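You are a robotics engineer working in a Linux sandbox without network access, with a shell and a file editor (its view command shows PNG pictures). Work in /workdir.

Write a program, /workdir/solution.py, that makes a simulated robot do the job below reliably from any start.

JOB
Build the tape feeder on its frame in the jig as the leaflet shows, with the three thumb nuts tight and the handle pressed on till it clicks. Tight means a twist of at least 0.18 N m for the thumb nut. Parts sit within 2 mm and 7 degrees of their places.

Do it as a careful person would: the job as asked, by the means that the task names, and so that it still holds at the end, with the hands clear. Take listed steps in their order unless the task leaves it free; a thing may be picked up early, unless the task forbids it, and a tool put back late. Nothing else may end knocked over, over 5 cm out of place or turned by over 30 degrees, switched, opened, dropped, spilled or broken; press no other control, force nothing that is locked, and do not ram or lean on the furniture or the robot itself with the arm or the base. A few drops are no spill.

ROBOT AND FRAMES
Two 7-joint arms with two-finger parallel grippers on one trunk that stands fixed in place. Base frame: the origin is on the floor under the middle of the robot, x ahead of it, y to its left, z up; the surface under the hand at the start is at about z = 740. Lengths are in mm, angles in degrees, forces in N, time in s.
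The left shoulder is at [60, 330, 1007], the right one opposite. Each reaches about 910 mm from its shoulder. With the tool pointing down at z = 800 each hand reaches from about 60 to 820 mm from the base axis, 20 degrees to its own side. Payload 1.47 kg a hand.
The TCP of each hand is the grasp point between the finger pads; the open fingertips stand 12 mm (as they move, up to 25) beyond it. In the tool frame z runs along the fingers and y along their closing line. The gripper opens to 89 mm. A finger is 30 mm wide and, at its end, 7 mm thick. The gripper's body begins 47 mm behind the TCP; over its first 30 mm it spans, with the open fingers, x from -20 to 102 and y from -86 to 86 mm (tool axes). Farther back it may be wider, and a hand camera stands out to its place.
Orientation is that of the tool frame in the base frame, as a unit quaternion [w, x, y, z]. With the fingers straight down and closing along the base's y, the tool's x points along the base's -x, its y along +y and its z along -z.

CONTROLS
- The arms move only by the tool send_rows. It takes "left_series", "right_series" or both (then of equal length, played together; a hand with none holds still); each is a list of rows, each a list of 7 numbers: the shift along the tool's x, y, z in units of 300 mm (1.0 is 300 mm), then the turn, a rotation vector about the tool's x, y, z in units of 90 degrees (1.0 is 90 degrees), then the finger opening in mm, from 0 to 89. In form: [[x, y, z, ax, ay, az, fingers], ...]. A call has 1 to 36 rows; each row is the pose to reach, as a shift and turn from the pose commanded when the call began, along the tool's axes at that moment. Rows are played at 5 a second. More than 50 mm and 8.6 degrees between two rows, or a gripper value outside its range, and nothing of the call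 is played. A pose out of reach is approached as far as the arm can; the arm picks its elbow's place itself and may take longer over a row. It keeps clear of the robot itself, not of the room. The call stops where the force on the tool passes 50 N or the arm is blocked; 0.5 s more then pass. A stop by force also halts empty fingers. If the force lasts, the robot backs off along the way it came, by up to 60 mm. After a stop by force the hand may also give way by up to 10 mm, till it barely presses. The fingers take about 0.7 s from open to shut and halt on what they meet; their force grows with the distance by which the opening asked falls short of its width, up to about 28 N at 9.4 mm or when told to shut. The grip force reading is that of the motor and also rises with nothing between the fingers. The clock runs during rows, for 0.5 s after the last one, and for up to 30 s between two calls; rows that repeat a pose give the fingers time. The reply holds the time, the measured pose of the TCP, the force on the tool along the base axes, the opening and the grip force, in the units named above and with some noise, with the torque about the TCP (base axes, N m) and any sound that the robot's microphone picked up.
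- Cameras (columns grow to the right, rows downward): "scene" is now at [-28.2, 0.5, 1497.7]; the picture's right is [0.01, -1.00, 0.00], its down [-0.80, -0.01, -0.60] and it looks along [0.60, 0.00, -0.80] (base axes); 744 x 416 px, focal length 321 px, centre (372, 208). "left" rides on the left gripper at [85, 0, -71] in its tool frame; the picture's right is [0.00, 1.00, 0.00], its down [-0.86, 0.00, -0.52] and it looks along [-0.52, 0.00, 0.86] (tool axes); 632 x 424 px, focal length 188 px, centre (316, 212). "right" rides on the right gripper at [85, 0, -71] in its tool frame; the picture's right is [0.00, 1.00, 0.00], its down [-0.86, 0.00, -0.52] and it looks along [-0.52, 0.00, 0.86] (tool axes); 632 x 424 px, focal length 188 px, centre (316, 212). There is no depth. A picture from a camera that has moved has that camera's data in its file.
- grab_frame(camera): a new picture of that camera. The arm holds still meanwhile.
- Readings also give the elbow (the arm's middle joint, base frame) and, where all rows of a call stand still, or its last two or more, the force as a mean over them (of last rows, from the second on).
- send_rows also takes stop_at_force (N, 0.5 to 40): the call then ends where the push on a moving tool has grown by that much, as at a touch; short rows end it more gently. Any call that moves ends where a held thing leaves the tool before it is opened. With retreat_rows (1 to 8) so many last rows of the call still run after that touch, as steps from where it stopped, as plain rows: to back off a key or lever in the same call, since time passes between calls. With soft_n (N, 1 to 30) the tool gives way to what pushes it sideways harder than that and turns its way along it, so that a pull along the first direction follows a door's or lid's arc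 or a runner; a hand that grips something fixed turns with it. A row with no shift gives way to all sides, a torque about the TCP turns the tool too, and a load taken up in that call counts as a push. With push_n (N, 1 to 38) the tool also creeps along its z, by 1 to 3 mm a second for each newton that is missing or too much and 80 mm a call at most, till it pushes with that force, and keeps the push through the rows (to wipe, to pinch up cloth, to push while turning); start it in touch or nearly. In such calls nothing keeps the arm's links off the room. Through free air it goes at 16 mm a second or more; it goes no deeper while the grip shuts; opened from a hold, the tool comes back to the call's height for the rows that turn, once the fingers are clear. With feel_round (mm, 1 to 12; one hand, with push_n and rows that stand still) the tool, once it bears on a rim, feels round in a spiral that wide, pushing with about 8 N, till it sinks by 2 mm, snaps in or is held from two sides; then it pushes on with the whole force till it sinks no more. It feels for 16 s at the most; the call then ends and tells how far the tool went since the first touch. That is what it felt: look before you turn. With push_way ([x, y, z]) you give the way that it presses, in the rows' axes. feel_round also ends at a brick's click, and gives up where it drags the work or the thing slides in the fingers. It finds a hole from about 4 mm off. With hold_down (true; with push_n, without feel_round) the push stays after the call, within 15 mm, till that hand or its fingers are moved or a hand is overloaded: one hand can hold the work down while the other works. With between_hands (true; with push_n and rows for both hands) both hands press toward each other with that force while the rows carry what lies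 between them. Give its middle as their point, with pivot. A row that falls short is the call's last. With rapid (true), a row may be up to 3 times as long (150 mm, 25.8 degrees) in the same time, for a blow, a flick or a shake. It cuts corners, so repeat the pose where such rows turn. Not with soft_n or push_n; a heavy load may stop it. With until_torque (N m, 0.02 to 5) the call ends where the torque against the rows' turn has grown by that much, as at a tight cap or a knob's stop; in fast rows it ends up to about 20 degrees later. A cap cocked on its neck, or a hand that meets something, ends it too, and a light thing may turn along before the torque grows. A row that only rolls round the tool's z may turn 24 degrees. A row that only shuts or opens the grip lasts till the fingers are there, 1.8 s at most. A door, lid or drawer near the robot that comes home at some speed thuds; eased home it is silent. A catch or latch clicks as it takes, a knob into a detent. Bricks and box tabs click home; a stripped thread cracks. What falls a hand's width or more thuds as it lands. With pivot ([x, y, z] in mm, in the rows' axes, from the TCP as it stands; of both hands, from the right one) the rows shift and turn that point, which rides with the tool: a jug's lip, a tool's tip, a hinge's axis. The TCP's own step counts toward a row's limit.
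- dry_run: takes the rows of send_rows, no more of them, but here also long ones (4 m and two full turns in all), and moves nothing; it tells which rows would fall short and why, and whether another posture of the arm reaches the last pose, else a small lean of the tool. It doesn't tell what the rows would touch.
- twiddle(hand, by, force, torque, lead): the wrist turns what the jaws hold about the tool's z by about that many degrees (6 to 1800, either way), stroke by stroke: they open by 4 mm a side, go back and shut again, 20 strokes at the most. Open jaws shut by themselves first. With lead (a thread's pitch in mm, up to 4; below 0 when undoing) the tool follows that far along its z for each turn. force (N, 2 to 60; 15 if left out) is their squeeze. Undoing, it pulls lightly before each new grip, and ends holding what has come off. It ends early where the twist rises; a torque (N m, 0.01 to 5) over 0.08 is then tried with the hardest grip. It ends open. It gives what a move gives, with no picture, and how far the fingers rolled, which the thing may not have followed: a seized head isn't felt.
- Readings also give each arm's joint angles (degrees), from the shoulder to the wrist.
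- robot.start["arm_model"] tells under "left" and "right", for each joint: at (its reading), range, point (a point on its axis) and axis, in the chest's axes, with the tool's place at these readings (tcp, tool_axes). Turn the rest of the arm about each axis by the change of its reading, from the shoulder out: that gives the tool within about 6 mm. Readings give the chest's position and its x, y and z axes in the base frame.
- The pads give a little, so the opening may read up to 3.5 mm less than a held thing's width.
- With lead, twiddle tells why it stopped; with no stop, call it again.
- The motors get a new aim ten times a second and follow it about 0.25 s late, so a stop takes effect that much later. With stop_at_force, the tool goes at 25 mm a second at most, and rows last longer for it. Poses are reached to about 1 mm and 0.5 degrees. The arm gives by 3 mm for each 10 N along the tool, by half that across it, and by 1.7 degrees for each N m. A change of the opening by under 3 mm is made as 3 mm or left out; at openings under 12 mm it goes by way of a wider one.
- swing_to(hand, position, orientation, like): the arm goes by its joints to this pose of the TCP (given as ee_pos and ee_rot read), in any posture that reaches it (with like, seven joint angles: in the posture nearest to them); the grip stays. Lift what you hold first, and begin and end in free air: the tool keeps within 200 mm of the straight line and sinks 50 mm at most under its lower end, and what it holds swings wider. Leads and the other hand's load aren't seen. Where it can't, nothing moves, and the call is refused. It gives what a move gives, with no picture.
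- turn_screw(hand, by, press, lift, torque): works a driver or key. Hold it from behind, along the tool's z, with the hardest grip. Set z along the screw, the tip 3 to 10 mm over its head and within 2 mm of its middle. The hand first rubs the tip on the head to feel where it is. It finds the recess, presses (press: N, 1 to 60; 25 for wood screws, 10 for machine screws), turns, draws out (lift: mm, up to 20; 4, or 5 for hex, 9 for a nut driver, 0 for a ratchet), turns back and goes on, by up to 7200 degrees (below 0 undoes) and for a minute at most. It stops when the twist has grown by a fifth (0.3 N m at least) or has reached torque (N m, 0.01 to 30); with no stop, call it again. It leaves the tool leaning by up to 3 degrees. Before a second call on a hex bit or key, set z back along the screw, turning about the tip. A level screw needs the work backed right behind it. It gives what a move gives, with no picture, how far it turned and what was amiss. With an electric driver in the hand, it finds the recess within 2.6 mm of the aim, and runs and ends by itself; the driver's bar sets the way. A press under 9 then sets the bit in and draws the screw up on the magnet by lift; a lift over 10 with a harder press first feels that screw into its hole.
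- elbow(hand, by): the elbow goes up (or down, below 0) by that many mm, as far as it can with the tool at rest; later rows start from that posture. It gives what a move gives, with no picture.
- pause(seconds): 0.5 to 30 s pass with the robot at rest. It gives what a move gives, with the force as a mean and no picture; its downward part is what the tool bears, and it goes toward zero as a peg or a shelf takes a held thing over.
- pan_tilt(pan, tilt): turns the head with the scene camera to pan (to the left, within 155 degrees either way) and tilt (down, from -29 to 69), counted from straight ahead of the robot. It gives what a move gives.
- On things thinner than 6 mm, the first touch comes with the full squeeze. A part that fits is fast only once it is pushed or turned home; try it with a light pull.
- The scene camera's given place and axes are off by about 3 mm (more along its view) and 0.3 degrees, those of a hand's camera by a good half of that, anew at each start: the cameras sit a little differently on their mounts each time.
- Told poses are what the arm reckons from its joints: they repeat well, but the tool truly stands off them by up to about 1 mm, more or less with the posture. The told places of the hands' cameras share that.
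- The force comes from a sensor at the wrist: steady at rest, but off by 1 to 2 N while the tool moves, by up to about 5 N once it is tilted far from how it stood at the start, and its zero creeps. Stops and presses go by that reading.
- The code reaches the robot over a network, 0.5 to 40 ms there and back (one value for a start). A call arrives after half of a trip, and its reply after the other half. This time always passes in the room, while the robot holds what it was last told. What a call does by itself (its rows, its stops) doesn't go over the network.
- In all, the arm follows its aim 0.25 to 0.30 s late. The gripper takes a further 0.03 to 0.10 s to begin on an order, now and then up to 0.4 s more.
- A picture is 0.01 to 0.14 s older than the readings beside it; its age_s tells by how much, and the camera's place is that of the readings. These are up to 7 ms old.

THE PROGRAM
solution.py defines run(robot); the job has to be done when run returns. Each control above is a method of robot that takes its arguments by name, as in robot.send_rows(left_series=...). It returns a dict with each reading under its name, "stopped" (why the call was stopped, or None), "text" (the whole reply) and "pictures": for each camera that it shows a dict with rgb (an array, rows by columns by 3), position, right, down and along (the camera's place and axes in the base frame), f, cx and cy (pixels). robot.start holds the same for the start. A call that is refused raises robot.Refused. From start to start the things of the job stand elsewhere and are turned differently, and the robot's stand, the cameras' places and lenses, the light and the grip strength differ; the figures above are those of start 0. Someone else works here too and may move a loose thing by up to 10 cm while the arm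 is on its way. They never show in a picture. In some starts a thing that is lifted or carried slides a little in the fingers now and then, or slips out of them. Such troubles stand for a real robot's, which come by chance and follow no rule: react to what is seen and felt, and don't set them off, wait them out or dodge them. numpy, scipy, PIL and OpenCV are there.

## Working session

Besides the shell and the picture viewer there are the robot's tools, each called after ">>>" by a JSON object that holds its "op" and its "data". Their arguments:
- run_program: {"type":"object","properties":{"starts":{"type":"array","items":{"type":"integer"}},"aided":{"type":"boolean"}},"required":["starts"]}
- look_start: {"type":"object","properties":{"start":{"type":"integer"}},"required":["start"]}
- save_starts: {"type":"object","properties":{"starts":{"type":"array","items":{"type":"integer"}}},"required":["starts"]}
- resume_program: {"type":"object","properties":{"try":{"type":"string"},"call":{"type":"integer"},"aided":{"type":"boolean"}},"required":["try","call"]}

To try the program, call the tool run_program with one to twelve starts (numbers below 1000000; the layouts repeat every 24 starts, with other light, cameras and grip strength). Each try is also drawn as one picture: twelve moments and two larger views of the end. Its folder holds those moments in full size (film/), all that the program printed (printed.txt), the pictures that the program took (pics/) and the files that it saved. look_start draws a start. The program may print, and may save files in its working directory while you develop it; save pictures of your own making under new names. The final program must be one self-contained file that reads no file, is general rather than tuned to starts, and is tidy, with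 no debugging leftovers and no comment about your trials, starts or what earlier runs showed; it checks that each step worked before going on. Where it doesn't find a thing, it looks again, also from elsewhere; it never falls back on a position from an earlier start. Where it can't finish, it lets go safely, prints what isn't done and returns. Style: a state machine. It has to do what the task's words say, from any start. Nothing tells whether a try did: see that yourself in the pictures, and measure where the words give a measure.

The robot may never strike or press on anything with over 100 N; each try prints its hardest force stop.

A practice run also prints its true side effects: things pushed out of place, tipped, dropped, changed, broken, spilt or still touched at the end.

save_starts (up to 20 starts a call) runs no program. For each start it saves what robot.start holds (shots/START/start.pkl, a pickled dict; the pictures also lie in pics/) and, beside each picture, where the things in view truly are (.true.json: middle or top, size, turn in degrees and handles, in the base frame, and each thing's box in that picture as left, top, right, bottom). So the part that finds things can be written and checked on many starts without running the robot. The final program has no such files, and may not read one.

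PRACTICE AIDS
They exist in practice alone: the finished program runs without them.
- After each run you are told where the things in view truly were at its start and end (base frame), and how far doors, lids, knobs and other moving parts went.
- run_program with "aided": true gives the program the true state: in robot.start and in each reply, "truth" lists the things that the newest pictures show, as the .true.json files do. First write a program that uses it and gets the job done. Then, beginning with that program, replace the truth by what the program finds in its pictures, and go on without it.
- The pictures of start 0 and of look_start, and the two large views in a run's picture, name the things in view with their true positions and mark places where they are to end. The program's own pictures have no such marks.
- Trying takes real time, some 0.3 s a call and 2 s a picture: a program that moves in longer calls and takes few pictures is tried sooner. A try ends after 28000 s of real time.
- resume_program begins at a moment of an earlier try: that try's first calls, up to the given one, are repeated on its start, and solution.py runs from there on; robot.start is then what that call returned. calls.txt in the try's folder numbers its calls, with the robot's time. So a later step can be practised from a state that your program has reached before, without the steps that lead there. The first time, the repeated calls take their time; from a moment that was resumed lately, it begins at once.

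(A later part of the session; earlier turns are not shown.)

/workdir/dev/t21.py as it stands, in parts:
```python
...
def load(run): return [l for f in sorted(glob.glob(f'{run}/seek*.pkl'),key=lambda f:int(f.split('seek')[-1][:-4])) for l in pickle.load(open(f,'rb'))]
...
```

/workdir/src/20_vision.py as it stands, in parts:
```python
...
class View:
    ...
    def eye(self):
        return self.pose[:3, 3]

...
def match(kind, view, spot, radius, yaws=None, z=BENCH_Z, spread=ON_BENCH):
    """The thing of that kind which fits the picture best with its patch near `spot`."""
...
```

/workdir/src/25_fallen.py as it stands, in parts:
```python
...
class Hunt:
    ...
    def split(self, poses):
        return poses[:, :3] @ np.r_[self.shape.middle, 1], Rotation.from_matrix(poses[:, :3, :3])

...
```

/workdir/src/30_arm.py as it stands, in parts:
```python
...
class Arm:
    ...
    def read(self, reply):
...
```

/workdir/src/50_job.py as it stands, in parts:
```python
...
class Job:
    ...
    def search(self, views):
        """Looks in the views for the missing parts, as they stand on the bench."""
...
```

```bash
cd /workdir && python dev/sm.py 026 | cut -c1-420; grep -n -B14 -A8 "force on the tool passed\|passed 50\|50 N" runs/026_start72/trace.txt | cut -c1-220 | head -60
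```

```text
026_start72 t1699 done 
  control card: #148 CARRY! TEST DROP [472 -5 747] lean1 s1.85 T0 w14.0 0>0
  guide roller: #186 CARRY! TEST DROP [611 85 762] lean2 s1.48 T0 w14 0,1>0 [459 92 750] lean1 s1.88 T0 w14.1 0>0 #253 CARRY! TEST DROP [492 158 747] lean91 s2.01 T90 w14 -8,-11>55 #270 CARRY! guide roller has slipped out  [603 28 763] lean6 s-0.21 T0@[603, 80, 762] SURVEY [475 165 746] lean90 s1.73 T90 [475 166 747] lean89 s1.80 T90 w14 1,7>75 [456 192 750] lean0 s2.03 T0 w14.1 0>0
  thumb nut: #460 CARRY! TEST DROP [497 165 746] lean179 s1.72 T180 w25 -1>70 [448 192 753] lean90 s1.66 T90 w25 -19>70 [458 167 747] lean0 s1.74 T0 w25.6 0>0 #582 CARRY! TEST DROP [480 -40 746] lean179 s1.77 w25 -4>75 [417 -33 747] lean0 s1.74 T0 w25.6 0>0 #716 CARRY! TEST DROP [522 -93 754] lean74 s0.35 T0@[608, -20, 784] SURVEY [833 -188 746] lean4 s1.24 T0 w25.6 20>20 [690 -150 747] lean2 s1.56 T0 w25.6 0>0
  handle: #860 CARRY! TEST DROP [543 -242 751] lean90 s1.64 T90 w38 -1,1>70 [568 -256 753] lean1 s1.67 T0 w22.1 0>0
026_start73 t1614 done 
  white gear: #69 CARRY! TEST DROP [524 44 750] lean1 s2.07 T0 w14.7 0>0
  yellow gear: #102 GRASP! yellow gear is not between fingers (last fit 0.15 z740.0) [753 253 745] lean1 s2.01 T0 w14.7 0>0 #121 CARRY! TEST DROP [618 162 745] lean1 s1.90 T0 w14.7 0>0
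  sprocket wheel: #159 CARRY! TEST DROP [712 147 744] lean1 s2.01 T0 w46.7 0>0
  stepper drive: #200 CARRY! TEST DROP [493 -83 750] lean2 s1.54 T0 w27.5 0>0
  control card: #241 CARRY! TEST DROP [527 -34 745] lean0 s2.11 T0 w14.0 0>0
  pinch wheel: #341 CARRY! TEST DROP [684 -203 756] lean1 s1.69 T180 w22 -5>-5 [659 -300 748] lean1 s1.92 w22.1 0>0
  side cover: #416 CARRY! TEST DROP [663 -21 787] lean6 s0.79 T8 SURVEY [664 -23 789] lean9 s1.28 T8 w60 0,3>5 [462 60 748] lean0 s0.98 T0 w14.1 0>0
  thumb nut: [750 -150 747] lean1 s1.72 T0 w25.6 0>0 [750 -150 747] lean1 s1.72 T0 w25.6 20>20 [750 -150 747] lean1 s1.71 T0 w25.6 0>0
  handle: [750 -179 753] lean1 s1.85 T0 w22.1 0>0
026_start74 t391 CARRY: TEST DROP 
  white gear: #64 CARRY! TEST DROP [562 107 749] lean0 s1.75 T0 w14.7 0>0
  sprocket wheel: #124 CARRY! TEST DROP [529 103 752] lean165 s1.61 T163 w46 -21,-2>75 [538 211 745] lean1 s2.10 T0 w46.7 0>0
  stepper drive: #184 CARRY! TEST DROP [442 24 753] lean91 s1.71 T90 w28 0,1>75
026_start75 t1593 done 
  yellow gear: SURVEY #129 CARRY! TEST DROP [572 79 759] lean3 s1.64 T3 w15 -1,-2>0 [450 0 745] lean1 s1.91 T0 w14.7 0>0
  control card: #235 CARRY! TEST DROP [502 93 751] lean15 s2.13 T15 w14 0,14>0 [451 -4 745] lean0 s2.29 T0 w14.0 0>0
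  guide roller: #298 CARRY! TEST DROP [589 85 755] lean88 s1.57 T90 w14 -8,25>70 [596 135 750] lean1 s1.93 T180 w14.1 0>0 #357 CARRY! TEST DROP [463 -25 750] lean1 s2.00 T180 w14.1 0>0 #369 GRASP! guide roller is not between fingers (last fit 0.25 z740.0) [463 44 749] lean1 s1.83 T180 w14.1 0>0
  latch lever: #408 CARRY! TEST DROP [584 -474 749] lean0 s1.88 T0 w12.0 0>0
  pinch wheel: #446 CARRY! TEST DROP [542 -198 774] lean6 s1.54 T6 w22 -4>-10 [453 -210 748] lean1 s2.00 T0 w22.1 0>0
  thumb nut: #707 CARRY! TEST DROP [577 -275 756] lean43 s0.39 T0@[608, -120, 784] SURVEY [685 -148 746] lean179 s1.87 T180 w25 -1>70 [629 -343 752] lean91 s1.50 T90 w25 -1,-4>70 [601 -348 746] lean1 s1.80 T0 w25.6 0>0
026_start76 t1529 done 
  yellow gear: #89 CARRY! left arm 16  [571 163 758] lean2 s1.54 T2 w15 9,-1>10 [447 146 746] lean1 s1.82 T0 w14.7 0>0
  stepper drive: #173 CARRY! TEST DROP [661 45 750] lean176 s1.40 T180 w10 -1,3>70,-40 [419 133 753] lean94 s1.29 T90 w28 -1,1>75 [424 86 750] lean3 s1.60 T0 w27.5 0>0
  control card: #255 CARRY! TEST DROP [395 97 745] lean0 s1.96 T0 w14.0 0>0
  guide roller: #296 CARRY! TEST DROP [651 62 747] lean96 s1.62 T90 w14 9>75 [458 52 749] lean1 s2.02 T180 w14.1 0>0 #363 CARRY! TEST DROP [723 95 747] lean86 s1.48 T90 w14 0,-9>70 [661 272 747] lean95 s1.74 T90 w14 0,6>70 [629 260 750] lean1 s1.92 T0 w14.1 0>0
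  pinch wheel: #465 CARRY! TEST DROP [681 -79 748] lean0 s1.94 T0 w22.1 0>0
  thumb nut: #618 CARRY! TEST DROP [690 -101 746] lean0 s1.73 T0 w25.6 0>0
  handle: #798 CARRY! TEST DROP [615 -365 752] lean1 s1.75 T0 w22.1 0>0
026_start77 t1169 thumb nut fitted 
  white gear: #73 CARRY! TEST DROP [543 36 753] lean13 s1.68 T12 w15 -6,1>-20 [481 32 750] lean1 s2.08 T0 w14.7 0>0
  yellow gear: #133 CARRY! TEST DROP [608 287 745] lean0 s2.10 T0 w14.7 0>0
  sprocket wheel: #170 CARRY! TEST DROP [640 183 744] lean1 s2.07 T0 w46.7 0>0
  stepper drive: #209 CARRY! TEST DROP [525 94 749] lean3 s1.74 T0 w27.5 0>0
  thumb nut: #456 CARRY! TEST DROP [654 -99 775] lean14 s0.52 T0@[656, -105, 784] SURVEY [643 60 769] lean102 s0.42 T0@[594, 110, 784] SURVEY [670 -38 784] lean98 s0.50 T0@[658, -70, 784] SURVEY
026_start78 t1609 done 
  white gear: #66 CARRY! TEST DROP [470 -9 750] lean1 s2.00 T0 w14.7 0>0
  yellow gear: #105 CARRY! TEST DROP [580 191 752] lean16 s1.85 T16 w15 1,9>15 [660 179 746] lean1 s2.07 T0 w14.7 0>0
  stepper drive: #200 INSERT! stepper drive does not go down on its seat  [558 -43 762] lean1 s1.57 T0 w28 0>0 [443 -32 750] lean4 s1.89 T0 w27.5 0>0
  control card: #264 CARRY! TEST DROP [680 -107 746] lean1 s2.00 T0 w14.0 0>0
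  pinch wheel: #370 CARRY! TEST DROP [558 -155 768] lean84 s0.32 T90@[653, -415, 751] SURVEY [653 -415 751] lean86 s1.61 T90 [653 -416 751] lean89 s1.88 T90 w22 2,-1>70 [481 -350 748] lean2 s1.98 T180 w22.1 0>0
  peel wheel: #481 CARRY! TEST DROP [808 -395 748] lean179 s1.44 T180 w36 54,1>-30 [724 -341 757] lean90 s1.80 T90 w36 4,1>70 [482 -350 748] lean1 s2.31 T0 w36.0 0>0
  thumb nut: #737 CARRY! TEST DROP [295 -347 747] lean0 s1.71 T0 w25.6 0>0
  handle: #820 CARRY! TEST DROP [581 -338 750] lean90 s1.93 T90 w38 -4>70 [601 -349 752] lean0 s1.81 T0 w22.1 0>0
026_start79 t1644 done 
  control card: #146 CARRY! TEST DROP [653 -5 752] lean9 s1.97 T8 w26 -3>5 [446 28 745] lean0 s2.25 T0 w14.0 0>0 #186 ALIGN! right arm 4  [558 -8 763] lean1 s2.21 T0
  latch lever: #246 CARRY! TEST DROP [462 -94 749] lean3 s1.75 T0 w12.0 0>0 [450 -150 749] lean0 s1.87 T0 w12.0 0>0
  peel wheel: #332 CARRY! TEST DROP [658 -89 748] lean179 s1.63 T180 w36 0>75 [429 -105 757] lean91 s1.73 T90 w36 -3>70 [431 -80 748] lean0 s2.33 T0 w36.0 0>0
  side cover: #414 CARRY! TEST DROP [717 -95 754] lean2 s1.29 T2 w14 2>5 [420 35 748] lean0 s0.96 T0 w14.1 0>0
  thumb nut: #479 CARRY! TEST DROP [600 -213 745] lean178 s1.49 T180 w25 -1>70 #495 CARRY! right arm 9  [602 -196 751] lean90 s1.26 T90 w25 10,-4>70 [455 3 746] lean1 s1.60 T0 w25.6 0>0 [720 -120 746] lean1 s1.71 T0 w25.6 0>0 #721 CARRY! TEST DROP [768 -160 752] lean90 s1.22 T90 w25 14>-25 [688 -182 746] lean1 s1.69 T0 w25.6 0>0
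  handle: #824 CARRY! TEST DROP [608 -226 753] lean0 s1.94 T0 w22.1 0>0
026_start80 t550 CARRY: TEST DROP 
  stepper drive: #133 CARRY! TEST DROP [360 176 751] lean3 s1.85 T0 w27.5 0>0
  guide roller: #203 CARRY! TEST DROP [707 154 750] lean90 s1.68 T90 w14 0,10>65 [660 261 750] lean0 s2.03 T0 w14.1 0>0
  pinch wheel: #313 CARRY! TEST DROP [522 -306 760] lean57 s0.51 T90@[513, -311, 751] SURVEY
026_start81 t116 CARRY: TEST DROP 
  white gear: #65 CARRY! TEST DROP
026_start82 t1921 done 
  yellow gear: #84 CARRY! TEST DROP [504 133 763] lean16 s1.38 T14 w44 8>5 [453 59 746] lean1 s2.11 T0 w14.7 0>0
  stepper drive: #160 CARRY! TEST DROP [473 111 750] lean178 s1.56 T180 w28 -14,1>75 #172 GRASP! stepper drive is not between fingers (last fit 0.25 z760.9) [405 113 750] lean178 s1.57 T180 w28 -25,-1>75,10 [454 73 750] lean177 s1.70 T180 w28 -15,-2>75,20 [455 26 750] lean178 s1.75 T180 w28 -23,-1>75,10 [450 69 750] lean173 s1.52 T180 w28 -27,-6>70,10 [460 43 750] lean179 s1.87 T180 w28 6>75 [426 55 753] lean88 s1.38
  peel wheel: #426 CARRY! TEST DROP [491 -88 748] lean1 s2.24 T0 w36.0 0>0
  side cover: #469 CARRY! TEST DROP [742 25 748] lean0 s1.46 T0 w14.1 20>20
  thumb nut: #513 CARRY! TEST DROP [483 -8 746] lean179 s1.56 w25 4,-1>75,-10 [430 81 753] lean90 s1.44 T90 w25 -10,-7>45 [449 123 746] lean1 s1.59 T0 w25.6 0>0 #642 CARRY! TEST DROP [586 -151 763] lean66 s0.79 T90@[831, -13, 753] SURVEY [636 -3 775] lean100 s0.90 T0@[544, 159, 784] [605 106 782] lean85 s0.30 T0@[544, 159, 784] SURVEY [824 -12 751] lean79 s0.64 T90@[831, -13, 753] [830 -13 752] lean91 s1.17 T90 #733 
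  handle: #942 CARRY! TEST DROP [737 -317 751] lean91 s1.82 T90 w38 0>75 [659 -262 752] lean1 s1.78 T0 w22.1 0>0
026_start83 t2136 done 
  white gear: #63 CARRY! TEST DROP [504 135 752] lean128 s1.59 T128 w42 3,3>65 [476 125 750] lean0 s2.02 T0 w14.7 0>0
  stepper drive: [750 240 750] lean3 s1.77 T0 w27.5 0>0
  control card: #205 CARRY! TEST DROP [539 85 746] lean0 s1.99 T0 w14.0 0>0
  guide roller: #247 CARRY! TEST DROP [666 290 746] lean89 s1.86 T90 w20 -2>0,-60 [664 388 746] lean89 s1.90 T90 w14 1>75 [658 285 749] lean1 s1.96 T180 w14.1 0>0
  latch lever: #344 CARRY! TEST DROP [576 -145 753] lean90 s1.56 T91 w14 -2>-15,50 [431 -146 748] lean92 s1.87 T90 w14 -10,-2>10,50 [432 -147 749] lean93 s1.86 T90 w14 -1,-3>-25,50 [441 -180 748] lean89 s1.84 T90 w14 6,1>-10,50 [435 -148 748] lean90 s1.84 T90 w14 0>-20,50 [434 -180 750] lean95 s1.86 T90 w14 -1,-4>-25,50 [439 -172 750] lean95 s1.84 T90 w14 -2,-4>25,50 [426 -136 748] lean93 s1.89 T90 w14 0,-3>45,40 [42
  side cover: #623 CARRY! TEST DROP [780 11 748] lean0 s1.36 T0 w60.0 20>20
  thumb nut: #670 CARRY! TEST DROP [513 -64 748] lean0 s1.72 T0 w25.6 0>0 #763 CARRY! TEST DROP [711 -27 748] lean179 s1.57 T180 w25 4>75,10 [496 -3 754] lean90 s1.37 T90 w25 2,1>70 [486 37 747] lean1 s1.68 T0 w25.6 0>0 [751 -150 748] lean1 s1.47 T0 w25.6 20>20 [751 -150 748] lean0 s1.72 T0 w25.6 20>20 [750 -151 748] lean1 s1.75 T0 w25.6 0>0
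411-  257 t440 12 l  p[506.3 222.1 829.9] F[-0.1 0.2 -0.3] T[-0.03 -0.01 0.00] w88.9/0.1 j7 6.1  
412-  258 t441 elbow l {'hand': 'left', 'by': 300} p[506.3 222.1 829.9] F[-0.1 0.2 -0.3] T[-0.02 -0.01 0.00] w88.9/0.1 j7 6.2  
413-  259 pic 77 left
414-  260 t444 12 l  p[506.0 222.4 830.7] F[-0.1 0.2 -0.1] T[-0.03 -0.01 0.00] w88.9/0.0 j7 -81.5  
415-  261 t446 elbow l {'hand': 'left', 'by': 300} p[506.0 222.4 830.8] F[-0.3 0.3 0.0] T[-0.04 -0.04 0.00] w88.9/0.1 j7 -81.5  
416-  262 pic 78 left
417-  located [492 158 747] lean91 s2.01 ; [492 158 747] lean89 s2.01 [0.49 1.03 -0.37 0.97]
418-  TRUE [492 157 747] 90
419-  plan right cost 13.2 w14 [493.4 146.6 770.7 253.8 -8.5 -11.1] [450.0 30.0 767.7 132.7 55.0 0.0] part [488.9 147.9] 73.5 score 2.01
420-GRASP guide roller
421-  263 t454 14 l  p[339.7 560.4 950.6] F[-0.2 -0.1 0.3] T[0.02 -0.03 0.00] w88.9/0.0 j7 -45.4  
422-  264 t459 22 r  p[498.3 145.4 797.8] F[0.5 0.0 0.6] T[0.00 0.03 0.00] w23.8/0.2 j7 -25.7  
423-  265 t462 9 r {'stop_at_force': 6} p[494.8 146.2 774.7] F[0.1 -0.4 1.1] T[0.02 0.01 -0.01] w23.8/0.0 j7 -25.5 TOUCH 
424-  266 pic 79 right
425:  267 t463 1 r  p[496.0 146.9 779.8] F[2.1 -0.1 5.8] T[0.09 -0.01 -0.02] w11.9/0.0 j7 -25.3 stopped in row 1 (right hand): the force on the tool passed its limit at 50 N (the readings are from after the stop); the co
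426-  268 pic 80 right
427-  held [-3.96 -0.69 -33.56 -110.37 -10.64 130.93] score 0.29 moved [0.00 -0.00 0.19 0.08 0.00 -0.00]
428-CARRY guide roller
429:  269 t465 3 r {'stop_at_force': 12} p[494.2 146.3 787.9] F[0.4 -0.1 0.3] T[0.02 0.04 -0.01] w0.0/21.9 j7 -25.5  {'stops so far': '1, the hardest at 50 N'}
430:  270 t469 19 r  p[449.3 29.9 838.4] F[0.6 -0.1 0.3] T[-0.01 0.07 0.01] w0.0/22.2 j7 73.1  {'stops so far': '1, the hardest at 50 N'}
431-  !! SETBACK the guide roller has slipped out (last fit 0.29 z746.8)
432-RECOVER guide roller
433:  271 t471 3 r  p[449.3 29.8 838.0] F[0.3 0.0 0.4] T[-0.01 0.04 0.02] w6.1/0.1 j7 73.1  {'stops so far': '1, the hardest at 50 N'}
434-SEEK guide roller
435:  272 t472 4 r  p[449.3 30.0 830.0] F[0.4 0.1 0.2] T[-0.02 0.06 0.00] w88.9/0.0 j7 88.6  {'stops so far': '1, the hardest at 50 N'}
436-  273 pic 81 right
437:  274 t476 12 r  p[449.7 30.2 830.0] F[0.4 0.0 0.2] T[-0.01 0.06 0.00] w88.9/0.0 j7 4.1  {'stops so far': '1, the hardest at 50 N'}
438-  275 pic 82 right
439:  276 t479 12 r  p[449.8 30.5 829.6] F[0.4 0.0 0.3] T[0.00 0.06 0.00] w88.9/0.1 j7 -80.5  {'stops so far': '1, the hardest at 50 N'}
440-  277 t480 elbow r {'hand': 'right', 'by': 300} p[449.8 30.5 829.7] F[0.5 0.0 0.2] T[-0.01 0.07 0.00] w88.9/0.0 j7 -80.5  
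441-  278 pic 83 right
442-  located [603 28 763] lean6 s-0.21 ; [604 29 763] lean3 s-0.23 [-0.16 0.09 -1.90 0.20]
443-  TRUE [603 80 762] 0
444-SURVEY guide roller
445:  279 t490 17 r  p[330.5 -520.2 900.3] F[0.2 -0.1 0.2] T[0.00 0.03 0.01] w88.9/0.1 j7 -32.0  {'stops so far': '1, the hardest at 50 N'}
446-  280 pic 84 right
447:  281 t492 5 r  p[471.3 -519.6 899.6] F[0.3 0.1 0.3] T[-0.02 0.04 0.00] w88.9/0.0 j7 -25.0  {'stops so far': '1, the hardest at 50 N'}
448-  282 pic 85 right
449:  283 t494 5 r  p[620.2 -500.0 889.7] F[0.3 0.1 0.2] T[-0.03 0.05 -0.01] w88.9/0.1 j7 -27.3  {'stops so far': '1, the hardest at 50 N'}
450-  284 pic 86 right
451:  285 t497 10 r  p[740.2 -279.0 899.3] F[0.4 0.1 0.0] T[-0.04 0.04 -0.01] w88.9/0.0 j7 9.1  {'stops so far': '1, the hardest at 50 N'}
452-  286 pic 87 right
453:  287 t499 8 r  p[619.1 -279.7 890.1] F[0.5 0.1 0.4] T[-0.03 0.07 0.00] w88.9/0.0 j7 5.8  {'stops so far': '1, the hardest at 50 N'}
454-  288 pic 88 right
455:  289 t502 8 r  p[619.3 -30.0 889.5] F[0.4 0.0 -0.1] T[-0.02 0.05 -0.01] w88.9/0.1 j7 37.6  {'stops so far': '1, the hardest at 50 N'}
456-  290 pic 89 right
457:  291 t504 5 r  p[469.6 -30.7 900.3] F[0.6 0.0 0.5] T[-0.01 0.07 0.00] w88.9/0.1 j7 37.1  {'stops so far': '1, the hardest at 50 N'}
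458-  292 pic 90 right
459:  293 t507 8 r  p[470.5 -280.7 899.7] F[0.4 0.2 0.1] T[-0.04 0.06 0.00] w88.9/0.1 j7 7.6  {'stops so far': '1, the hardest at 50 N'}
460-  294 pic 91 right
461:  295 t509 5 r  p[330.1 -280.3 899.5] F[0.4 0.1 0.4] T[-0.02 0.04 0.00] w88.9/0.1 j7 13.4  {'stops so far': '1, the hardest at 50 N'}
462-  296 pic 92 right
463:  297 t512 8 r  p[329.9 -29.7 900.3] F[0.2 0.0 0.4] T[-0.01 0.02 0.01] w88.9/0.0 j7 45.4  {'stops so far': '1, the hardest at 50 N'}
464-  298 pic 93 right
465:  299 t516 15 r  p[340.3 -560.8 949.4] F[0.2 0.3 0.3] T[-0.05 0.01 0.00] w88.9/0.1 j7 -25.9  {'stops so far': '1, the hardest at 50 N'}
466-  300 t518 elbow r {'hand': 'right', 'by': 300} p[340.3 -560.4 949.2] F[0.4 0.0 0.3] T[-0.02 0.05 0.00] w88.9/0.1 j7 -28.8  
467:  301 t519 3 l  p[330.1 519.6 900.1] F[-0.2 0.1 -0.1] T[-0.02 -0.04 0.00] w88.9/0.1 j7 -42.9  {'stops so far': '1, the hardest at 50 N'}
468-  302 pic 94 left
469:  303 t521 5 l  p[470.0 519.6 900.3] F[0.0 0.4 -0.1] T[-0.07 0.00 -0.01] w88.9/0.0 j7 -24.5  {'stops so far': '1, the hardest at 50 N'}
470-  304 t522 elbow l {'hand': 'left', 'by': 300} p[470.0 519.5 900.1] F[-0.3 0.1 -0.1] T[-0.02 -0.04 0.00] w88.9/0.1 j7 -24.5  
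```

```bash
cd /workdir && ls runs/026_start72 | head -20; python - <<'E'
import pickle,cv2,numpy as np
L=pickle.load(open('runs/026_start72/log.pkl','rb'))
ims=[L[i][4]['rgb'] for i in (78,79,80)]
ims=[cv2.resize(im[120:424,166:466],None,fx=1.7,fy=1.7,interpolation=cv2.INTER_CUBIC) for im in ims]
cv2.imwrite('v1.png',np.hstack(ims)[...,::-1])
for i in (78,79,80):
    tr=L[i][5]['truth']; tr=tr['things'] if isinstance(tr,dict) else tr
    print([(t['name'],t['centre'],t.get('tilt')) for t in tr if 'roller' in t['name']])
E
```

```text
calls.txt
film
film.png
log.pkl
pics
printed.txt
seek0.pkl
seek1.pkl
solution.py
trace.txt
[('guide roller', [603.0, 80.0, 762.0], 0), ('guide roller', [492.0, 157.0, 747.0], 90)]
[('guide roller', [603.0, 80.0, 762.0], 0), ('guide roller', [492.0, 157.0, 747.0], 90)]
[('guide roller', [603.0, 80.0, 762.0], 0), ('guide roller', [497.0, 158.0, 747.0], 90)]
```

View /workdir/v1.png

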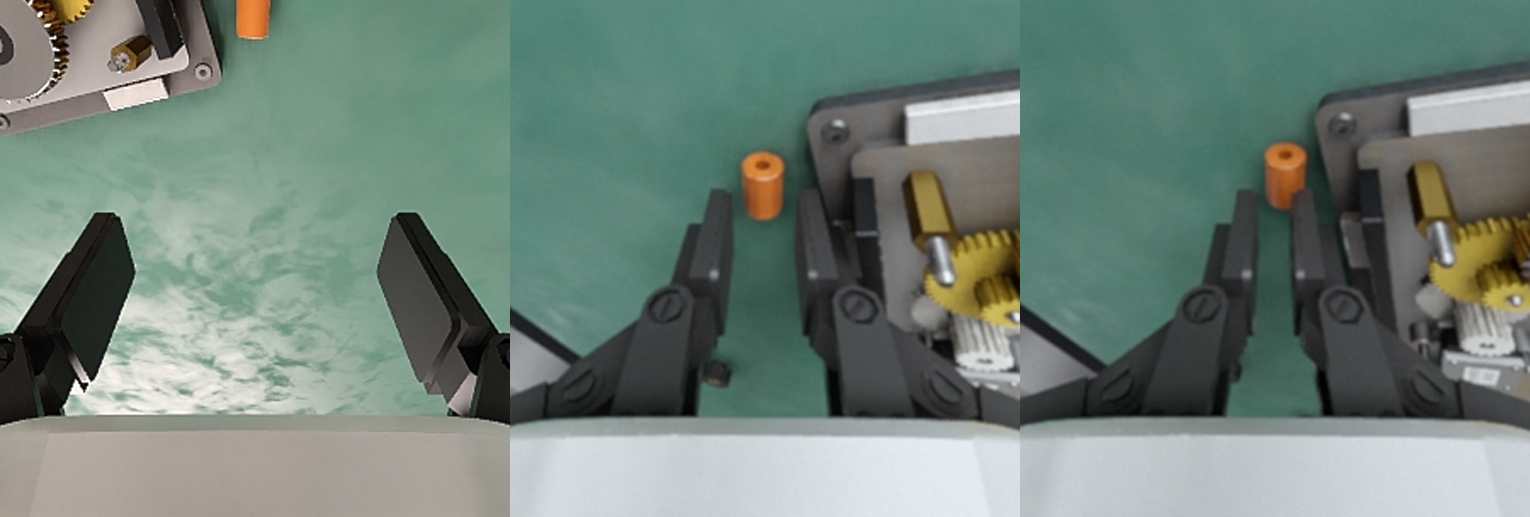

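```bash
cd /workdir && for s in 72 73 75 76 77 78 79 80 82 83; do echo "== $s"; awk '/^PLAN stepper/{on=1} /^PLAN control/{on=0} on' runs/026_start$s/trace.txt | grep -E "^(ALIGN|INSERT|CHECK)|track|seat |goal|stop_at_force': [5-9]\}|feel|checked|held|plan" | awk '/^INSERT/{ins=1} /plan/{p=$0} /held/{h=$0} /^ALIGN/{print p; print h; al=1; next} al{print}' | cut -c1-150 | sed 's/T\[.*j7 [-0-9.]*//' | head -24; done 2>&1 | head -190
```

```text
== 72
  plan left cost 4.0 w27.5 [647.5 491.9 775.0 124.5 -0.0 -0.0] [560.8 77.4 786.7 269.9 -0.0 0.0] part [639.9 503.0] 124.5 score 0.87
  held [13.47 0.18 -35.39 -0.10 -0.05 -0.00] score 0.75 moved [-0.26 -0.43 -0.00 0.00 -0.00 -0.04]
  track [-0.1 -0.2 -0.2] [0.0 1.6 -0.0] score 0.91
  seat [0.52 0.75 -0.04 0.06 0.04 0.06]
  goal [561.49 77.69 786.90 269.93 -1.55 0.15]
  track [-0.0 -0.1 -2.9] [-0.0 0.8 0.0] score 0.82
  seat [0.46 0.77 0.18 0.12 0.14 0.11]
  goal [561.35 77.35 790.07 269.96 -0.64 0.27]
INSERT stepper drive
  128 t200 14 l {'stop_at_force': 5} p[561.5 78.2 800.5] F[0.8 1.4 -1.3]  TOUCH 
  track [-0.0 -0.2 -3.0] [-0.1 1.2 0.0] score 0.83
  131 t204 9 l {'stop_at_force': 6} p[561.9 77.7 789.4] F[-0.4 3.8 -0.2]   
CHECK stepper drive
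  seat [0.77 0.41 -0.33 0.04 0.06 0.19]
  checked [0.76 0.49 -1.15 -0.23 0.41 -0.17] score 0.90
== 73
  plan right cost 2.4 w27.5 [499.7 -71.2 774.9 239.6 -0.0 -0.0] [611.3 26.9 786.7 270.0 -0.0 0.0] part [492.8 -82.9] -120.4 score 0.85
  held [13.83 0.09 -35.20 -0.00 0.00 -0.00] score 0.76 moved [0.61 0.18 -0.00 0.00 0.00 -0.05]
  track [0.6 -0.0 0.3] [0.0 -1.2 -0.0] score 0.74
  seat [0.23 -0.38 -0.43 0.13 0.18 0.06]
  goal [610.78 26.82 786.54 270.03 1.40 0.10]
  track [0.7 -0.0 0.3] [0.0 -1.7 0.0] score 0.70
  seat [0.10 -0.40 -0.28 0.02 0.12 0.02]
  goal [610.82 26.75 786.82 269.99 1.87 0.01]
INSERT stepper drive
  225 t387 14 r {'stop_at_force': 5} p[611.1 27.5 788.1] F[-0.1 0.1 4.0]   
CHECK stepper drive
  seat [0.20 -0.50 -0.55 0.18 0.19 0.01]
  checked [0.11 -0.51 -1.00 -0.09 0.57 0.09] score 0.92
== 75
  plan left cost 3.0 w27.5 [714.1 376.9 774.9 224.8 0.0 0.0] [561.7 -23.4 786.6 89.9 -0.0 0.0] part [723.7 386.5] 44.8 score 0.93
  held [-14.00 -0.07 -34.29 0.07 0.17 179.99] score 0.85 moved [-0.01 0.10 -0.00 -0.00 0.00 -0.17]
  track [0.1 0.0 -0.4] [0.1 0.5 -0.0] score 0.79
  seat [-1.38 -0.42 0.13 -0.01 0.06 0.18]
  goal [561.21 -22.00 786.65 90.07 -0.63 0.03]
  track [0.5 -0.1 0.0] [0.1 -0.8 -0.0] score 0.77
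  seat [-1.52 -0.26 -0.02 0.00 -0.03 0.17]
  goal [561.27 -21.40 785.75 90.05 0.79 0.01]
INSERT stepper drive
  217 t373 14 l {'stop_at_force': 5} p[561.8 -21.3 786.0] F[-0.6 0.5 2.7]   
CHECK stepper drive
  seat [-0.94 -0.47 0.40 0.12 0.09 0.18]
  checked [-1.18 -0.35 0.05 -0.07 -0.41 0.53] score 0.89
== 76
  plan right cost 3.4 w27.5 [435.1 76.3 775.0 139.5 -0.0 -0.0] [561.2 76.4 786.7 270.0 -0.0 0.0] part [424.9 85.1] 139.5 score 0.84
  held [14.00 0.37 -35.08 0.15 -0.07 -0.00] score 0.70 moved [0.12 0.13 -0.00 0.00 -0.00 0.00]
  track [-0.1 -0.0 0.1] [0.0 0.7 -0.0] score 0.79
  seat [-0.19 -0.09 -0.40 0.05 0.07 0.04]
  goal [560.81 77.24 786.12 270.05 -0.52 -0.11]
  track [-0.3 0.1 -0.1] [0.0 1.4 -0.0] score 0.77
  seat [-0.15 0.04 -0.37 -0.03 0.12 0.05]
  goal [560.89 77.49 786.18 270.06 -1.23 -0.19]
INSERT stepper drive
  235 t431 14 r {'stop_at_force': 5} p[560.9 78.5 786.9] F[-0.7 0.7 3.2]   
CHECK stepper drive
  seat [0.42 -0.22 -0.55 0.02 0.08 0.00]
  checked [0.41 -0.43 -1.04 -0.12 0.85 0.10] score 0.80
== 77
  plan right cost 2.3 w27.5 [525.0 109.7 775.0 270.2 -0.0 0.0] [611.9 27.4 786.7 270.2 -0.0 0.0] part [525.0 96.2] -89.8 score 0.92
  held [13.66 -0.18 -35.10 0.00 0.00 0.00] score 0.83 moved [0.61 0.62 -0.00 -0.00 0.00 -0.17]
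  track [-0.1 0.2 0.0] [0.1 0.9 0.0] score 0.80
  seat [-0.25 0.14 -0.30 0.20 0.19 0.04]
  goal [611.95 28.20 786.30 270.23 -0.75 0.14]
  track [-0.3 -0.3 0.0] [0.0 1.1 -0.0] score 0.78
  seat [0.11 -0.07 -0.45 0.14 0.18 0.02]
  goal [612.28 27.79 786.12 270.21 -0.95 0.12]
INSERT stepper drive
  234 t402 14 r {'stop_at_force': 5} p[611.8 28.7 787.1] F[-1.3 1.8 2.7]   
CHECK stepper drive
  seat [0.55 -0.04 -0.22 0.25 0.17 0.07]
  checked [0.43 0.25 -0.57 -0.15 0.64 0.29] score 0.95
== 78
  plan left cost 3.5 w27.5 [696.2 91.2 774.9 190.9 -0.0 -0.0] [561.3 -23.6 786.7 269.9 -0.0 0.0] part [682.9 88.6] -169.1 score 0.85
  held [14.95 0.08 -35.53 -0.10 0.13 0.00] score 0.74 moved [0.33 -0.51 -0.00 0.00 0.00 0.23]
  track [0.0 0.1 0.2] [0.0 0.9 -0.0] score 0.73
  seat [0.30 0.28 -0.45 0.10 -0.15 0.39]
  goal [561.22 -21.71 786.24 270.33 -1.17 0.15]
  track [0.1 -0.1 -0.0] [0.0 1.0 0.0] score 0.86
  seat [-0.02 0.28 -0.61 -0.01 -0.09 0.39]
  goal [561.42 -21.25 786.31 270.32 -1.18 0.07]
INSERT stepper drive
  186 t332 14 l {'stop_at_force': 5} p[562.3 -21.3 803.0] F[0.0 0.5 0.5]  TOUCH 
  track [0.1 0.0 0.2] [0.0 0.0 0.0] score 0.75
  189 t335 13 l {'stop_at_force': 6} p[562.5 -21.5 803.0] F[-0.1 0.6 0.7]  TOUCH 
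  track [0.2 -0.1 0.1] [0.0 0.7 -0.0] score 0.74
  191 t342 3 l {'push_n': 8, 'push_way': [0.019799880776632226, 5.6010978151718044e-05, 0.9998039615764692], 'feel_round': 3} p[558.0 -24.9 792.4] F[0
  192 t343 5 l {'stop_at_force': 7} p[558.0 -24.8 792.3] F[0.0 0.0 0.8]  TOUCH 
  track [0.4 -0.1 0.1] [0.0 -0.9 -0.0] score 0.68
  195 t347 6 l {'stop_at_force': 8} p[558.0 -24.8 792.3] F[-0.2 0.5 1.0]  TOUCH 
  track [0.3 -0.1 0.1] [0.0 -0.8 -0.0] score 0.68
  198 t350 6 l {'stop_at_force': 9} p[558.1 -24.9 792.3] F[0.2 0.5 0.7]  TOUCH 
  track [0.3 -0.1 0.1] [0.1 -0.7 -0.0] score 0.70
  !! SETBACK the stepper drive does not go down on its seat (last fit 0.46 z757.6)
  plan right cost 4.7 w28 [564.8 -42.7 792.0 180.9 0.8 0.9] [450.0 -30.0 780.7 187.6 -0.0 0.0] part [557.9 -43.4] -89.1 score 1.57
  212 t386 8 r {'stop_at_force': 6} p[565.4 -42.3 791.4] F[0.0 0.2 0.6]   
  held [8.05 0.57 -40.05 -1.00 -0.73 89.99] score 0.81 moved [0.22 0.15 -0.00 0.00 -0.00 0.15]
== 79
  plan left cost 2.9 w27.5 [671.6 330.4 775.0 206.9 -0.0 0.0] [560.6 77.2 786.7 90.1 -0.0 0.0] part [683.7 336.5] 26.9 score 0.95
  held [-13.23 0.32 -35.48 -0.13 0.22 -180.00] score 0.80 moved [-0.05 0.16 -0.00 -0.00 -0.00 -0.11]
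  track [-0.6 0.0 -0.2] [0.1 1.6 -0.0] score 0.84
  seat [0.70 -0.79 0.22 0.04 -0.01 -0.44]
  goal [560.04 75.82 788.02 89.69 -1.71 -0.30]
  track [-0.8 0.1 -0.0] [0.1 2.5 0.0] score 0.84
  seat [0.75 -0.86 0.03 -0.15 -0.05 -0.45]
  goal [560.21 75.43 787.82 89.67 -2.52 -0.06]
INSERT stepper drive
  131 t198 14 l {'stop_at_force': 5} p[560.6 75.7 788.5] F[-0.9 0.7 2.4]   
CHECK stepper drive
  seat [0.95 -1.30 0.33 0.09 0.02 -0.38]
  checked [0.90 -1.22 0.62 0.04 -0.25 -0.10] score 0.92
== 80
  plan right cost 2.3 w27.5 [365.4 187.2 774.9 239.5 0.0 -0.0] [560.9 77.5 786.7 269.9 -0.0 0.0] part [358.6 175.6] -120.5 score 0.71
  held [13.29 0.31 -35.41 -0.10 0.06 -0.01] score 0.77 moved [-0.46 0.05 -0.00 0.00 0.00 0.00]
  track [-0.2 -0.3 -0.6] [-0.0 1.7 -0.0] score 0.73
  seat [0.14 -0.30 -0.83 0.14 0.18 -0.01]
  goal [560.45 77.93 786.52 269.93 -1.59 0.24]
  track [-0.3 -0.6 -0.3] [-0.0 1.3 -0.0] score 0.68
  seat [0.30 -0.17 -0.64 0.07 0.17 -0.02]
  goal [560.95 77.43 786.54 269.92 -1.14 0.17]
INSERT stepper drive
  163 t263 14 r {'stop_at_force': 5} p[561.1 77.7 787.1] F[-0.2 -0.4 0.8]   
CHECK stepper drive
  seat [0.35 -0.78 -0.83 -0.01 0.13 0.01]
  checked [0.28 -0.84 -0.86 -0.44 0.22 0.03] score 0.83
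== 82
  plan left cost 3.6 w27.5 [419.3 58.6 775.0 233.6 -0.0 0.0] [561.9 77.2 786.7 89.8 -0.0 0.0] part [427.3 69.4] 53.6 score 0.97
  held [-13.63 -0.25 -35.10 0.00 -0.00 180.00] score 0.70 moved [0.10 0.20 -0.00 -0.00 -0.00 0.21]
  track [0.2 0.5 -0.5] [0.1 0.6 -0.0] score 0.67
  seat [-0.45 -1.30 -0.03 0.04 0.09 -0.06]
  goal [560.78 77.14 787.44 89.73 -0.73 -0.14]
  track [0.8 0.5 -0.7] [0.1 -1.2 -0.0] score 0.65
  seat [-0.41 -1.29 -0.15 -0.05 0.08 -0.07]
  goal [560.89 77.67 787.10 89.72 1.13 -0.02]
INSERT stepper drive
  312 t650 14 l {'stop_at_force': 5} p[560.8 77.6 787.2] F[-1.4 1.6 3.6]   
CHECK stepper drive
  seat [0.27 -1.29 -0.02 0.14 0.16 -0.02]
  checked [0.15 -1.30 0.32 0.13 0.79 -0.25] score 0.90
== 83
  plan left cost 4.6 w27.5 [764.0 236.4 774.9 164.8 -0.0 0.0] [611.9 126.7 786.7 269.8 -0.0 0.0] part [751.0 240.0] 164.8 score 0.88
  held [14.00 0.15 -34.86 -0.03 0.23 0.00] score 0.85 moved [0.12 0.16 -0.00 -0.00 0.00 0.05]
  track [0.1 -0.1 0.4] [0.0 0.7 0.0] score 0.77
  seat [0.17 -0.58 -0.12 0.12 -0.05 0.16]
  goal [611.14 127.79 785.79 269.96 -1.01 0.14]
  track [-0.0 -0.2 0.5] [0.0 1.0 -0.0] score 0.80
  seat [0.30 -0.56 -0.15 0.06 -0.06 0.21]
  goal [611.25 127.68 785.63 270.01 -1.29 0.09]
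INSERT stepper drive
  187 t318 14 l {'stop_at_force': 5} p[611.0 129.0 800.0] F[-0.3 2.2 -1.7]  TOUCH 
  track [-0.2 0.1 0.1] [0.0 1.7 -0.0] score 0.85
  190 t324 11 l {'stop_at_force': 6} p[611.5 129.3 786.6] F[-1.9 0.9 3.5]   
CHECK stepper drive
  seat [0.68 -1.00 -0.13 0.07 -0.14 0.14]
  checked [0.80 -0.94 -0.92 -0.32 0.03 0.68] score 0.93
```

```bash
cd /workdir && ls runs | tr '\n' ' '; cat > dev/t22.py <<'E'
"""insertions with touches: t22.py NNN..."""
import sys,glob,re,collections
tot=collections.Counter(); off=[]
for n in sys.argv[1:]:
  for d in sorted(glob.glob(f'/workdir/runs/{n}*')):
    try: L=open(d+'/trace.txt').read().split('\n')
    except OSError: continue
    st=''; goal=None; rec=None
    for l in L+['END x']:
        if re.match('[A-Z_]+ ',l):
            if rec is not None:
                tot[part]+=1
                if len(rec)>1 or 'SETB' in ''.join(rec): print(d[-11:],part[:8],' '.join(rec))
            st,_,part=l.partition(' '); rec=[] if st=='INSERT' and goal else None
            if st=='PLAN': goal=None
            continue
        if l.startswith('  goal'): goal=[float(x) for x in l[8:-1].split()]
        m=re.search(r"(stop_at_force': [3-9]|feel_round).*? p\[(.*?)\] F\[(.*?)\].*?j7 \S+ ?(TOUCH)?",l)
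        if rec is not None and m:
            p=[float(x) for x in m[2].split()]; F=[float(x) for x in m[3].split()]
            rec.append(f"{'FEEL' if 'feel' in m[1] else ''}({p[0]-goal[0]:.1f},{p[1]-goal[1]:.1f},{p[2]-goal[2]:.0f})F{F[0]:.0f},{F[1]:.0f}")
            if len(rec)==1: off.append((p[0]-goal[0],p[1]-goal[1]))
        if rec is not None and 'SETBACK' in l: rec.append('SETB')
print(tot)
import numpy as np; off=np.array(off); print(off.mean(0),off.std(0))
E
python dev/t22.py 020 021 022 023 024 025 026 | cut -c1-200
```

```text
002_start1 004_start0 005_start0 006_start0 007_start1 008_start0 009_start24 009_start25 009_start27 009_start32 010_start24 010_start25 010_start27 010_start32 011_start28 012_start24 012_start28 013_start24 014_start24 015_start24 016_start24 017_start49 017_start55 017_start56 017_start57 017_start59 017_start62 018_start62 019_start62 020_start49 020_start55 020_start56 020_start59 020_start62 020_start64 021_start64 022_start59 023_start59 024_start64 025_start65 025_start66 025_start67 025_start68 025_start69 025_start70 026_start72 026_start73 026_start74 026_start75 026_start76 026_start77 026_start78 026_start79 026_start80 026_start81 026_start82 026_start83 020_start49 control  (0.4,0.0,6)F0,-0 (0.4,0.1,1)F-1,1
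020_start55 stepper  (-0.3,0.8,13)F1,1 (0.1,1.0,-0)F-1,0
020_start59 control  (0.3,0.2,6)F0,0 SETB
020_start59 peel whe (0.0,-0.1,18)F-0,-1 (0.4,-0.4,-0)F-2,-1
020_start59 handle (0.5,-0.3,14)F0,-1 (0.8,-0.1,14)F0,-1 (0.9,0.3,14)F0,-0 (0.7,0.4,14)F0,-0 (0.8,0.4,14)F0,-1 SETB
020_start59 handle (0.0,0.1,14)F0,-0 (0.2,0.2,14)F0,-0 (0.0,0.3,14)F-0,-1 (0.5,0.9,14)F0,-0 (0.7,0.8,14)F0,0 SETB
020_start59 handle (0.3,-0.3,14)F0,-0 (0.4,-0.2,14)F1,-0 (0.7,-0.2,14)F0,-1 (0.6,0.2,14)F0,-1 (0.8,-0.3,14)F-0,-1 SETB
020_start59 handle (0.1,0.4,14)F0,-0 (0.3,0.5,14)F0,-1 (0.5,0.0,14)F0,-0 (0.6,0.0,14)F0,-1 (0.9,0.4,14)F1,-0 SETB
020_start59 handle (0.7,-0.2,14)F0,-1 (0.9,0.1,14)F0,-1 (1.0,0.5,14)F0,-0 (1.0,0.5,14)F0,-1 (1.5,0.5,14)F0,-1 SETB
020_start59 handle (0.2,-0.2,18)F0,-0 (0.2,-0.1,18)F0,-1 (0.2,0.0,18)F0,-1 (0.6,0.0,18)F-0,-1 (0.6,-0.1,18)F1,-0 SETB
020_start59 handle (-0.0,-0.1,14)F0,-1 (0.5,0.2,14)F0,-1 (1.2,0.5,14)F1,-1 (1.5,0.8,14)F0,-1 (1.8,0.9,14)F0,-1 SETB
020_start59 handle (0.2,-0.0,14)F0,-1 (0.7,0.3,14)F0,-1 (0.7,0.5,14)F0,-1 (1.0,0.5,14)F0,-1 (1.3,-0.4,14)F0,-1 SETB
020_start59 handle (0.1,0.1,14)F0,-0 (0.6,0.3,14)F0,-1 (0.9,0.5,14)F1,-1 (1.4,-0.1,14)F0,-0 (1.4,0.6,14)F0,-1 SETB
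020_start59 handle (0.6,0.5,14)F0,-0 (0.8,1.0,14)F0,-1 (0.9,1.0,14)F0,-1 (0.7,1.0,14)F0,-1 (0.5,1.0,14)F1,-1 SETB
020_start64 stepper  (0.2,0.7,14)F1,0 (0.2,0.7,14)F0,-0 (0.2,0.8,14)F0,-0 (-0.0,0.5,14)F1,-0 (0.3,0.8,14)F0,0 SETB
020_start64 stepper  (-0.2,1.0,12)F1,2 (0.1,1.2,12)F0,1 (-0.2,1.2,12)F-0,0 (0.1,1.4,11)F1,0 (-0.0,1.6,11)F0,-0 SETB
020_start64 stepper  (0.2,1.0,14)F1,1 (0.3,1.2,14)F1,0 (0.6,1.4,14)F0,0 (0.2,1.4,14)F1,0 (0.3,1.5,14)F1,0 SETB
020_start64 stepper  (0.1,1.4,14)F1,2 (0.5,1.4,13)F0,1 (0.0,1.4,14)F1,1 (-0.3,1.3,14)F0,1 (0.0,1.6,13)F0,1 SETB
020_start64 pinch wh (0.6,0.3,19)F0,-0 (0.6,0.2,0)F-1,-1
025_start65 stepper  (-0.1,0.5,12)F0,-0 (0.3,0.9,10)F0,0 FEEL(-0.8,2.2,-3)F-2,-7 (-0.5,2.2,-3)F-2,-7 SETB
026_start72 stepper  (0.1,0.9,10)F1,1 (0.5,0.4,-1)F-0,4
026_start76 guide ro (0.8,-0.5,22)F0,-0 (0.9,-0.8,22)F1,-0 FEEL(2.6,0.4,1)F-0,0 (3.1,0.4,1)F-2,1
026_start76 side cov (0.3,0.2,13)F0,0 (-0.1,1.0,13)F1,1 FEEL(1.1,-1.0,1)F0,1 (1.3,-0.9,1)F0,1
026_start78 stepper  (0.9,-0.1,17)F0,0 (1.1,-0.2,17)F-0,1 FEEL(-3.4,-3.6,6)F0,-1 (-3.4,-3.6,6)F0,0 (-3.4,-3.6,6)F-0,0 (-3.3,-3.6,6)F0,0 SETB
026_start78 stepper  (-0.1,0.8,14)F-0,0 (-0.4,0.2,0)F0,0
026_start79 peel whe (-0.2,-0.1,18)F0,0 (0.4,0.1,-1)F0,0
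026_start79 side cov (-0.4,0.5,10)F0,-0 (0.0,0.7,0)F1,0
026_start82 peel whe (0.1,0.0,18)F0,0 (0.4,-0.1,-0)F0,0
026_start83 stepper  (-0.2,1.3,14)F-0,2 (0.2,1.6,1)F-2,1
026_start83 latch le (0.5,-0.5,18)F1,0 (0.5,-0.5,18)F0,-0 FEEL(0.8,0.1,-1)F-2,-2 (0.4,-0.1,-1)F2,0
026_start83 pinch wh (-0.4,0.4,25)F0,-0 (-0.4,0.2,25)F0,-0 FEEL(-0.9,-0.2,1)F1,0 (-0.8,-0.1,1)F-2,-1
026_start83 peel whe (0.5,-0.3,20)F0,0 (0.1,-0.3,2)F1,-1
026_start83 side cov (0.3,-0.2,2)F-0,-0 (0.1,-0.2,1)F-0,0 FEEL(-1.4,0.7,-3)F1,-0 (-1.3,0.9,-3)F-1,1
Counter({'thumb nut': 41, 'guide roller': 39, 'stepper drive': 25, 'white gear': 23, 'yellow gear': 23, 'sprocket wheel': 23, 'handle': 22, 'control card': 19, 'latch lever': 17, 'pinch wheel': 16, 'p
[0.27798561 0.05715827] [0.2910368  0.37071123]
```

```bash
cd /workdir && cat > dev/t23.py <<'E'
"""end offsets at insertion by part, in base axes and along the hand's x: t23.py NNN..."""
import sys,glob,re,collections,numpy as np
R=collections.defaultdict(list)
for n in sys.argv[1:]:
  for d in sorted(glob.glob(f'/workdir/runs/{n}*')):
    try: L=open(d+'/trace.txt').read().split('\n')
    except OSError: continue
    st=''; goal=None; rec=None; F0=None
    for l in L+['END x']:
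        if re.match('[A-Z_]+ ',l):
            if rec and len(rec)<3: R[part].append([*rec[-1],goal[3]])
            st,_,part=l.partition(' '); rec=[] if st=='INSERT' and goal else None
            if st=='PLAN': goal=None
            continue
        if l.startswith('  goal'): goal=[float(x) for x in l[8:-1].split()]
        m=re.search(r" p\[(.*?)\] F\[(.*?)\]",l)
        if m:
            p=np.array([float(x) for x in m[1].split()]); F=np.array([float(x) for x in m[2].split()])
            if st=='ALIGN': F0=F; e0=p[:2]-goal[:2] if goal else 0
            if rec is not None and 'stop_at' in l: rec.append([*(p[:2]-goal[:2]),*(F-F0)[:2],*e0])
for part,r in R.items():
    r=np.array(r); c,s=np.cos(np.radians(r[:,6])),np.sin(np.radians(r[:,6]))
    e=r[:,:2]+0.2*r[:,2:4]-[0.25,0]
    A=np.r_[np.c_[np.ones(len(r)),0*c,c,-s],np.c_[0*c,np.ones(len(r)),s,c]]
    b=np.r_[e[:,0],e[:,1]]; w=np.linalg.solve(A.T@A+0.5*np.eye(4),A.T@b)
    print(f'{part:15s} n{len(r)} mean',e.mean(0).round(2),'sd',e.std(0).round(2),'base/hand',w.round(2),'res',(b-A@w).std().round(2),'free',r[:,4:6].mean(0).round(2),r[:,4:6].std(0).round(2))
E
python dev/t23.py 020 025 026; python dev/t23.py 026 | grep stepper
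```

```text
white gear      n23 mean [0.08 0.17] sd [0.17 0.36] base/hand [-0.36  0.13 -0.51  0.06] res 0.19 free [-0.01  0.05] [0.34 0.37]
yellow gear     n23 mean [-0.07 -0.31] sd [0.24 0.26] base/hand [-0.1  -0.13 -0.18  0.05] res 0.25 free [-0.04  0.09] [0.32 0.36]
sprocket wheel  n23 mean [-0.12  0.08] sd [0.22 0.29] base/hand [-0.16  0.02 -0.06 -0.05] res 0.26 free [0.12 0.12] [0.38 0.35]
stepper drive   n19 mean [-0.25  0.73] sd [0.38 0.46] base/hand [-0.25  0.7  -0.21  0.01] res 0.4 free [0.02 0.06] [0.29 0.26]
control card    n19 mean [-0.23  0.15] sd [0.21 0.39] base/hand [-0.22  0.17 -0.16  0.08] res 0.28 free [ 0.   -0.15] [0.29 0.28]
guide roller    n38 mean [0.22 0.05] sd [0.41 0.33] base/hand [ 0.11  0.02 -0.1  -0.03] res 0.37 free [ 0.05 -0.1 ] [0.24 0.36]
latch lever     n16 mean [-0.09  0.01] sd [0.21 0.22] base/hand [-0.09 -0.06 -0.15  0.01] res 0.19 free [0.03 0.09] [0.36 0.35]
pinch wheel     n15 mean [0.1  0.16] sd [0.27 0.28] base/hand [0.15 0.23 0.1  0.03] res 0.28 free [0.03 0.04] [0.29 0.31]
peel wheel      n16 mean [-0.06 -0.03] sd [0.26 0.25] base/hand [-0.05 -0.04 -0.01 -0.01] res 0.26 free [0.04 0.11] [0.37 0.31]
side cover      n12 mean [-0.02  0.05] sd [0.27 0.48] base/hand [-0.14  0.04 -0.3   0.14] res 0.31 free [-0.11 -0.23] [0.38 0.49]
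thumb nut       n41 mean [-0.14 -0.05] sd [0.33 0.24] base/hand [-0.06 -0.23  0.08 -0.18] res 0.28 free [0.07 0.01] [0.32 0.34]
handle          n12 mean [0.21 0.23] sd [0.2  0.29] base/hand [ 0.09  0.11 -0.11  0.11] res 0.25 free [ 0.01 -0.14] [0.25 0.18]
stepper drive   n10 mean [-0.28  0.71] sd [0.37 0.54] base/hand [-0.26  0.61 -0.38 -0.02] res 0.38 free [-0.06 -0.01] [0.15 0.18]
```

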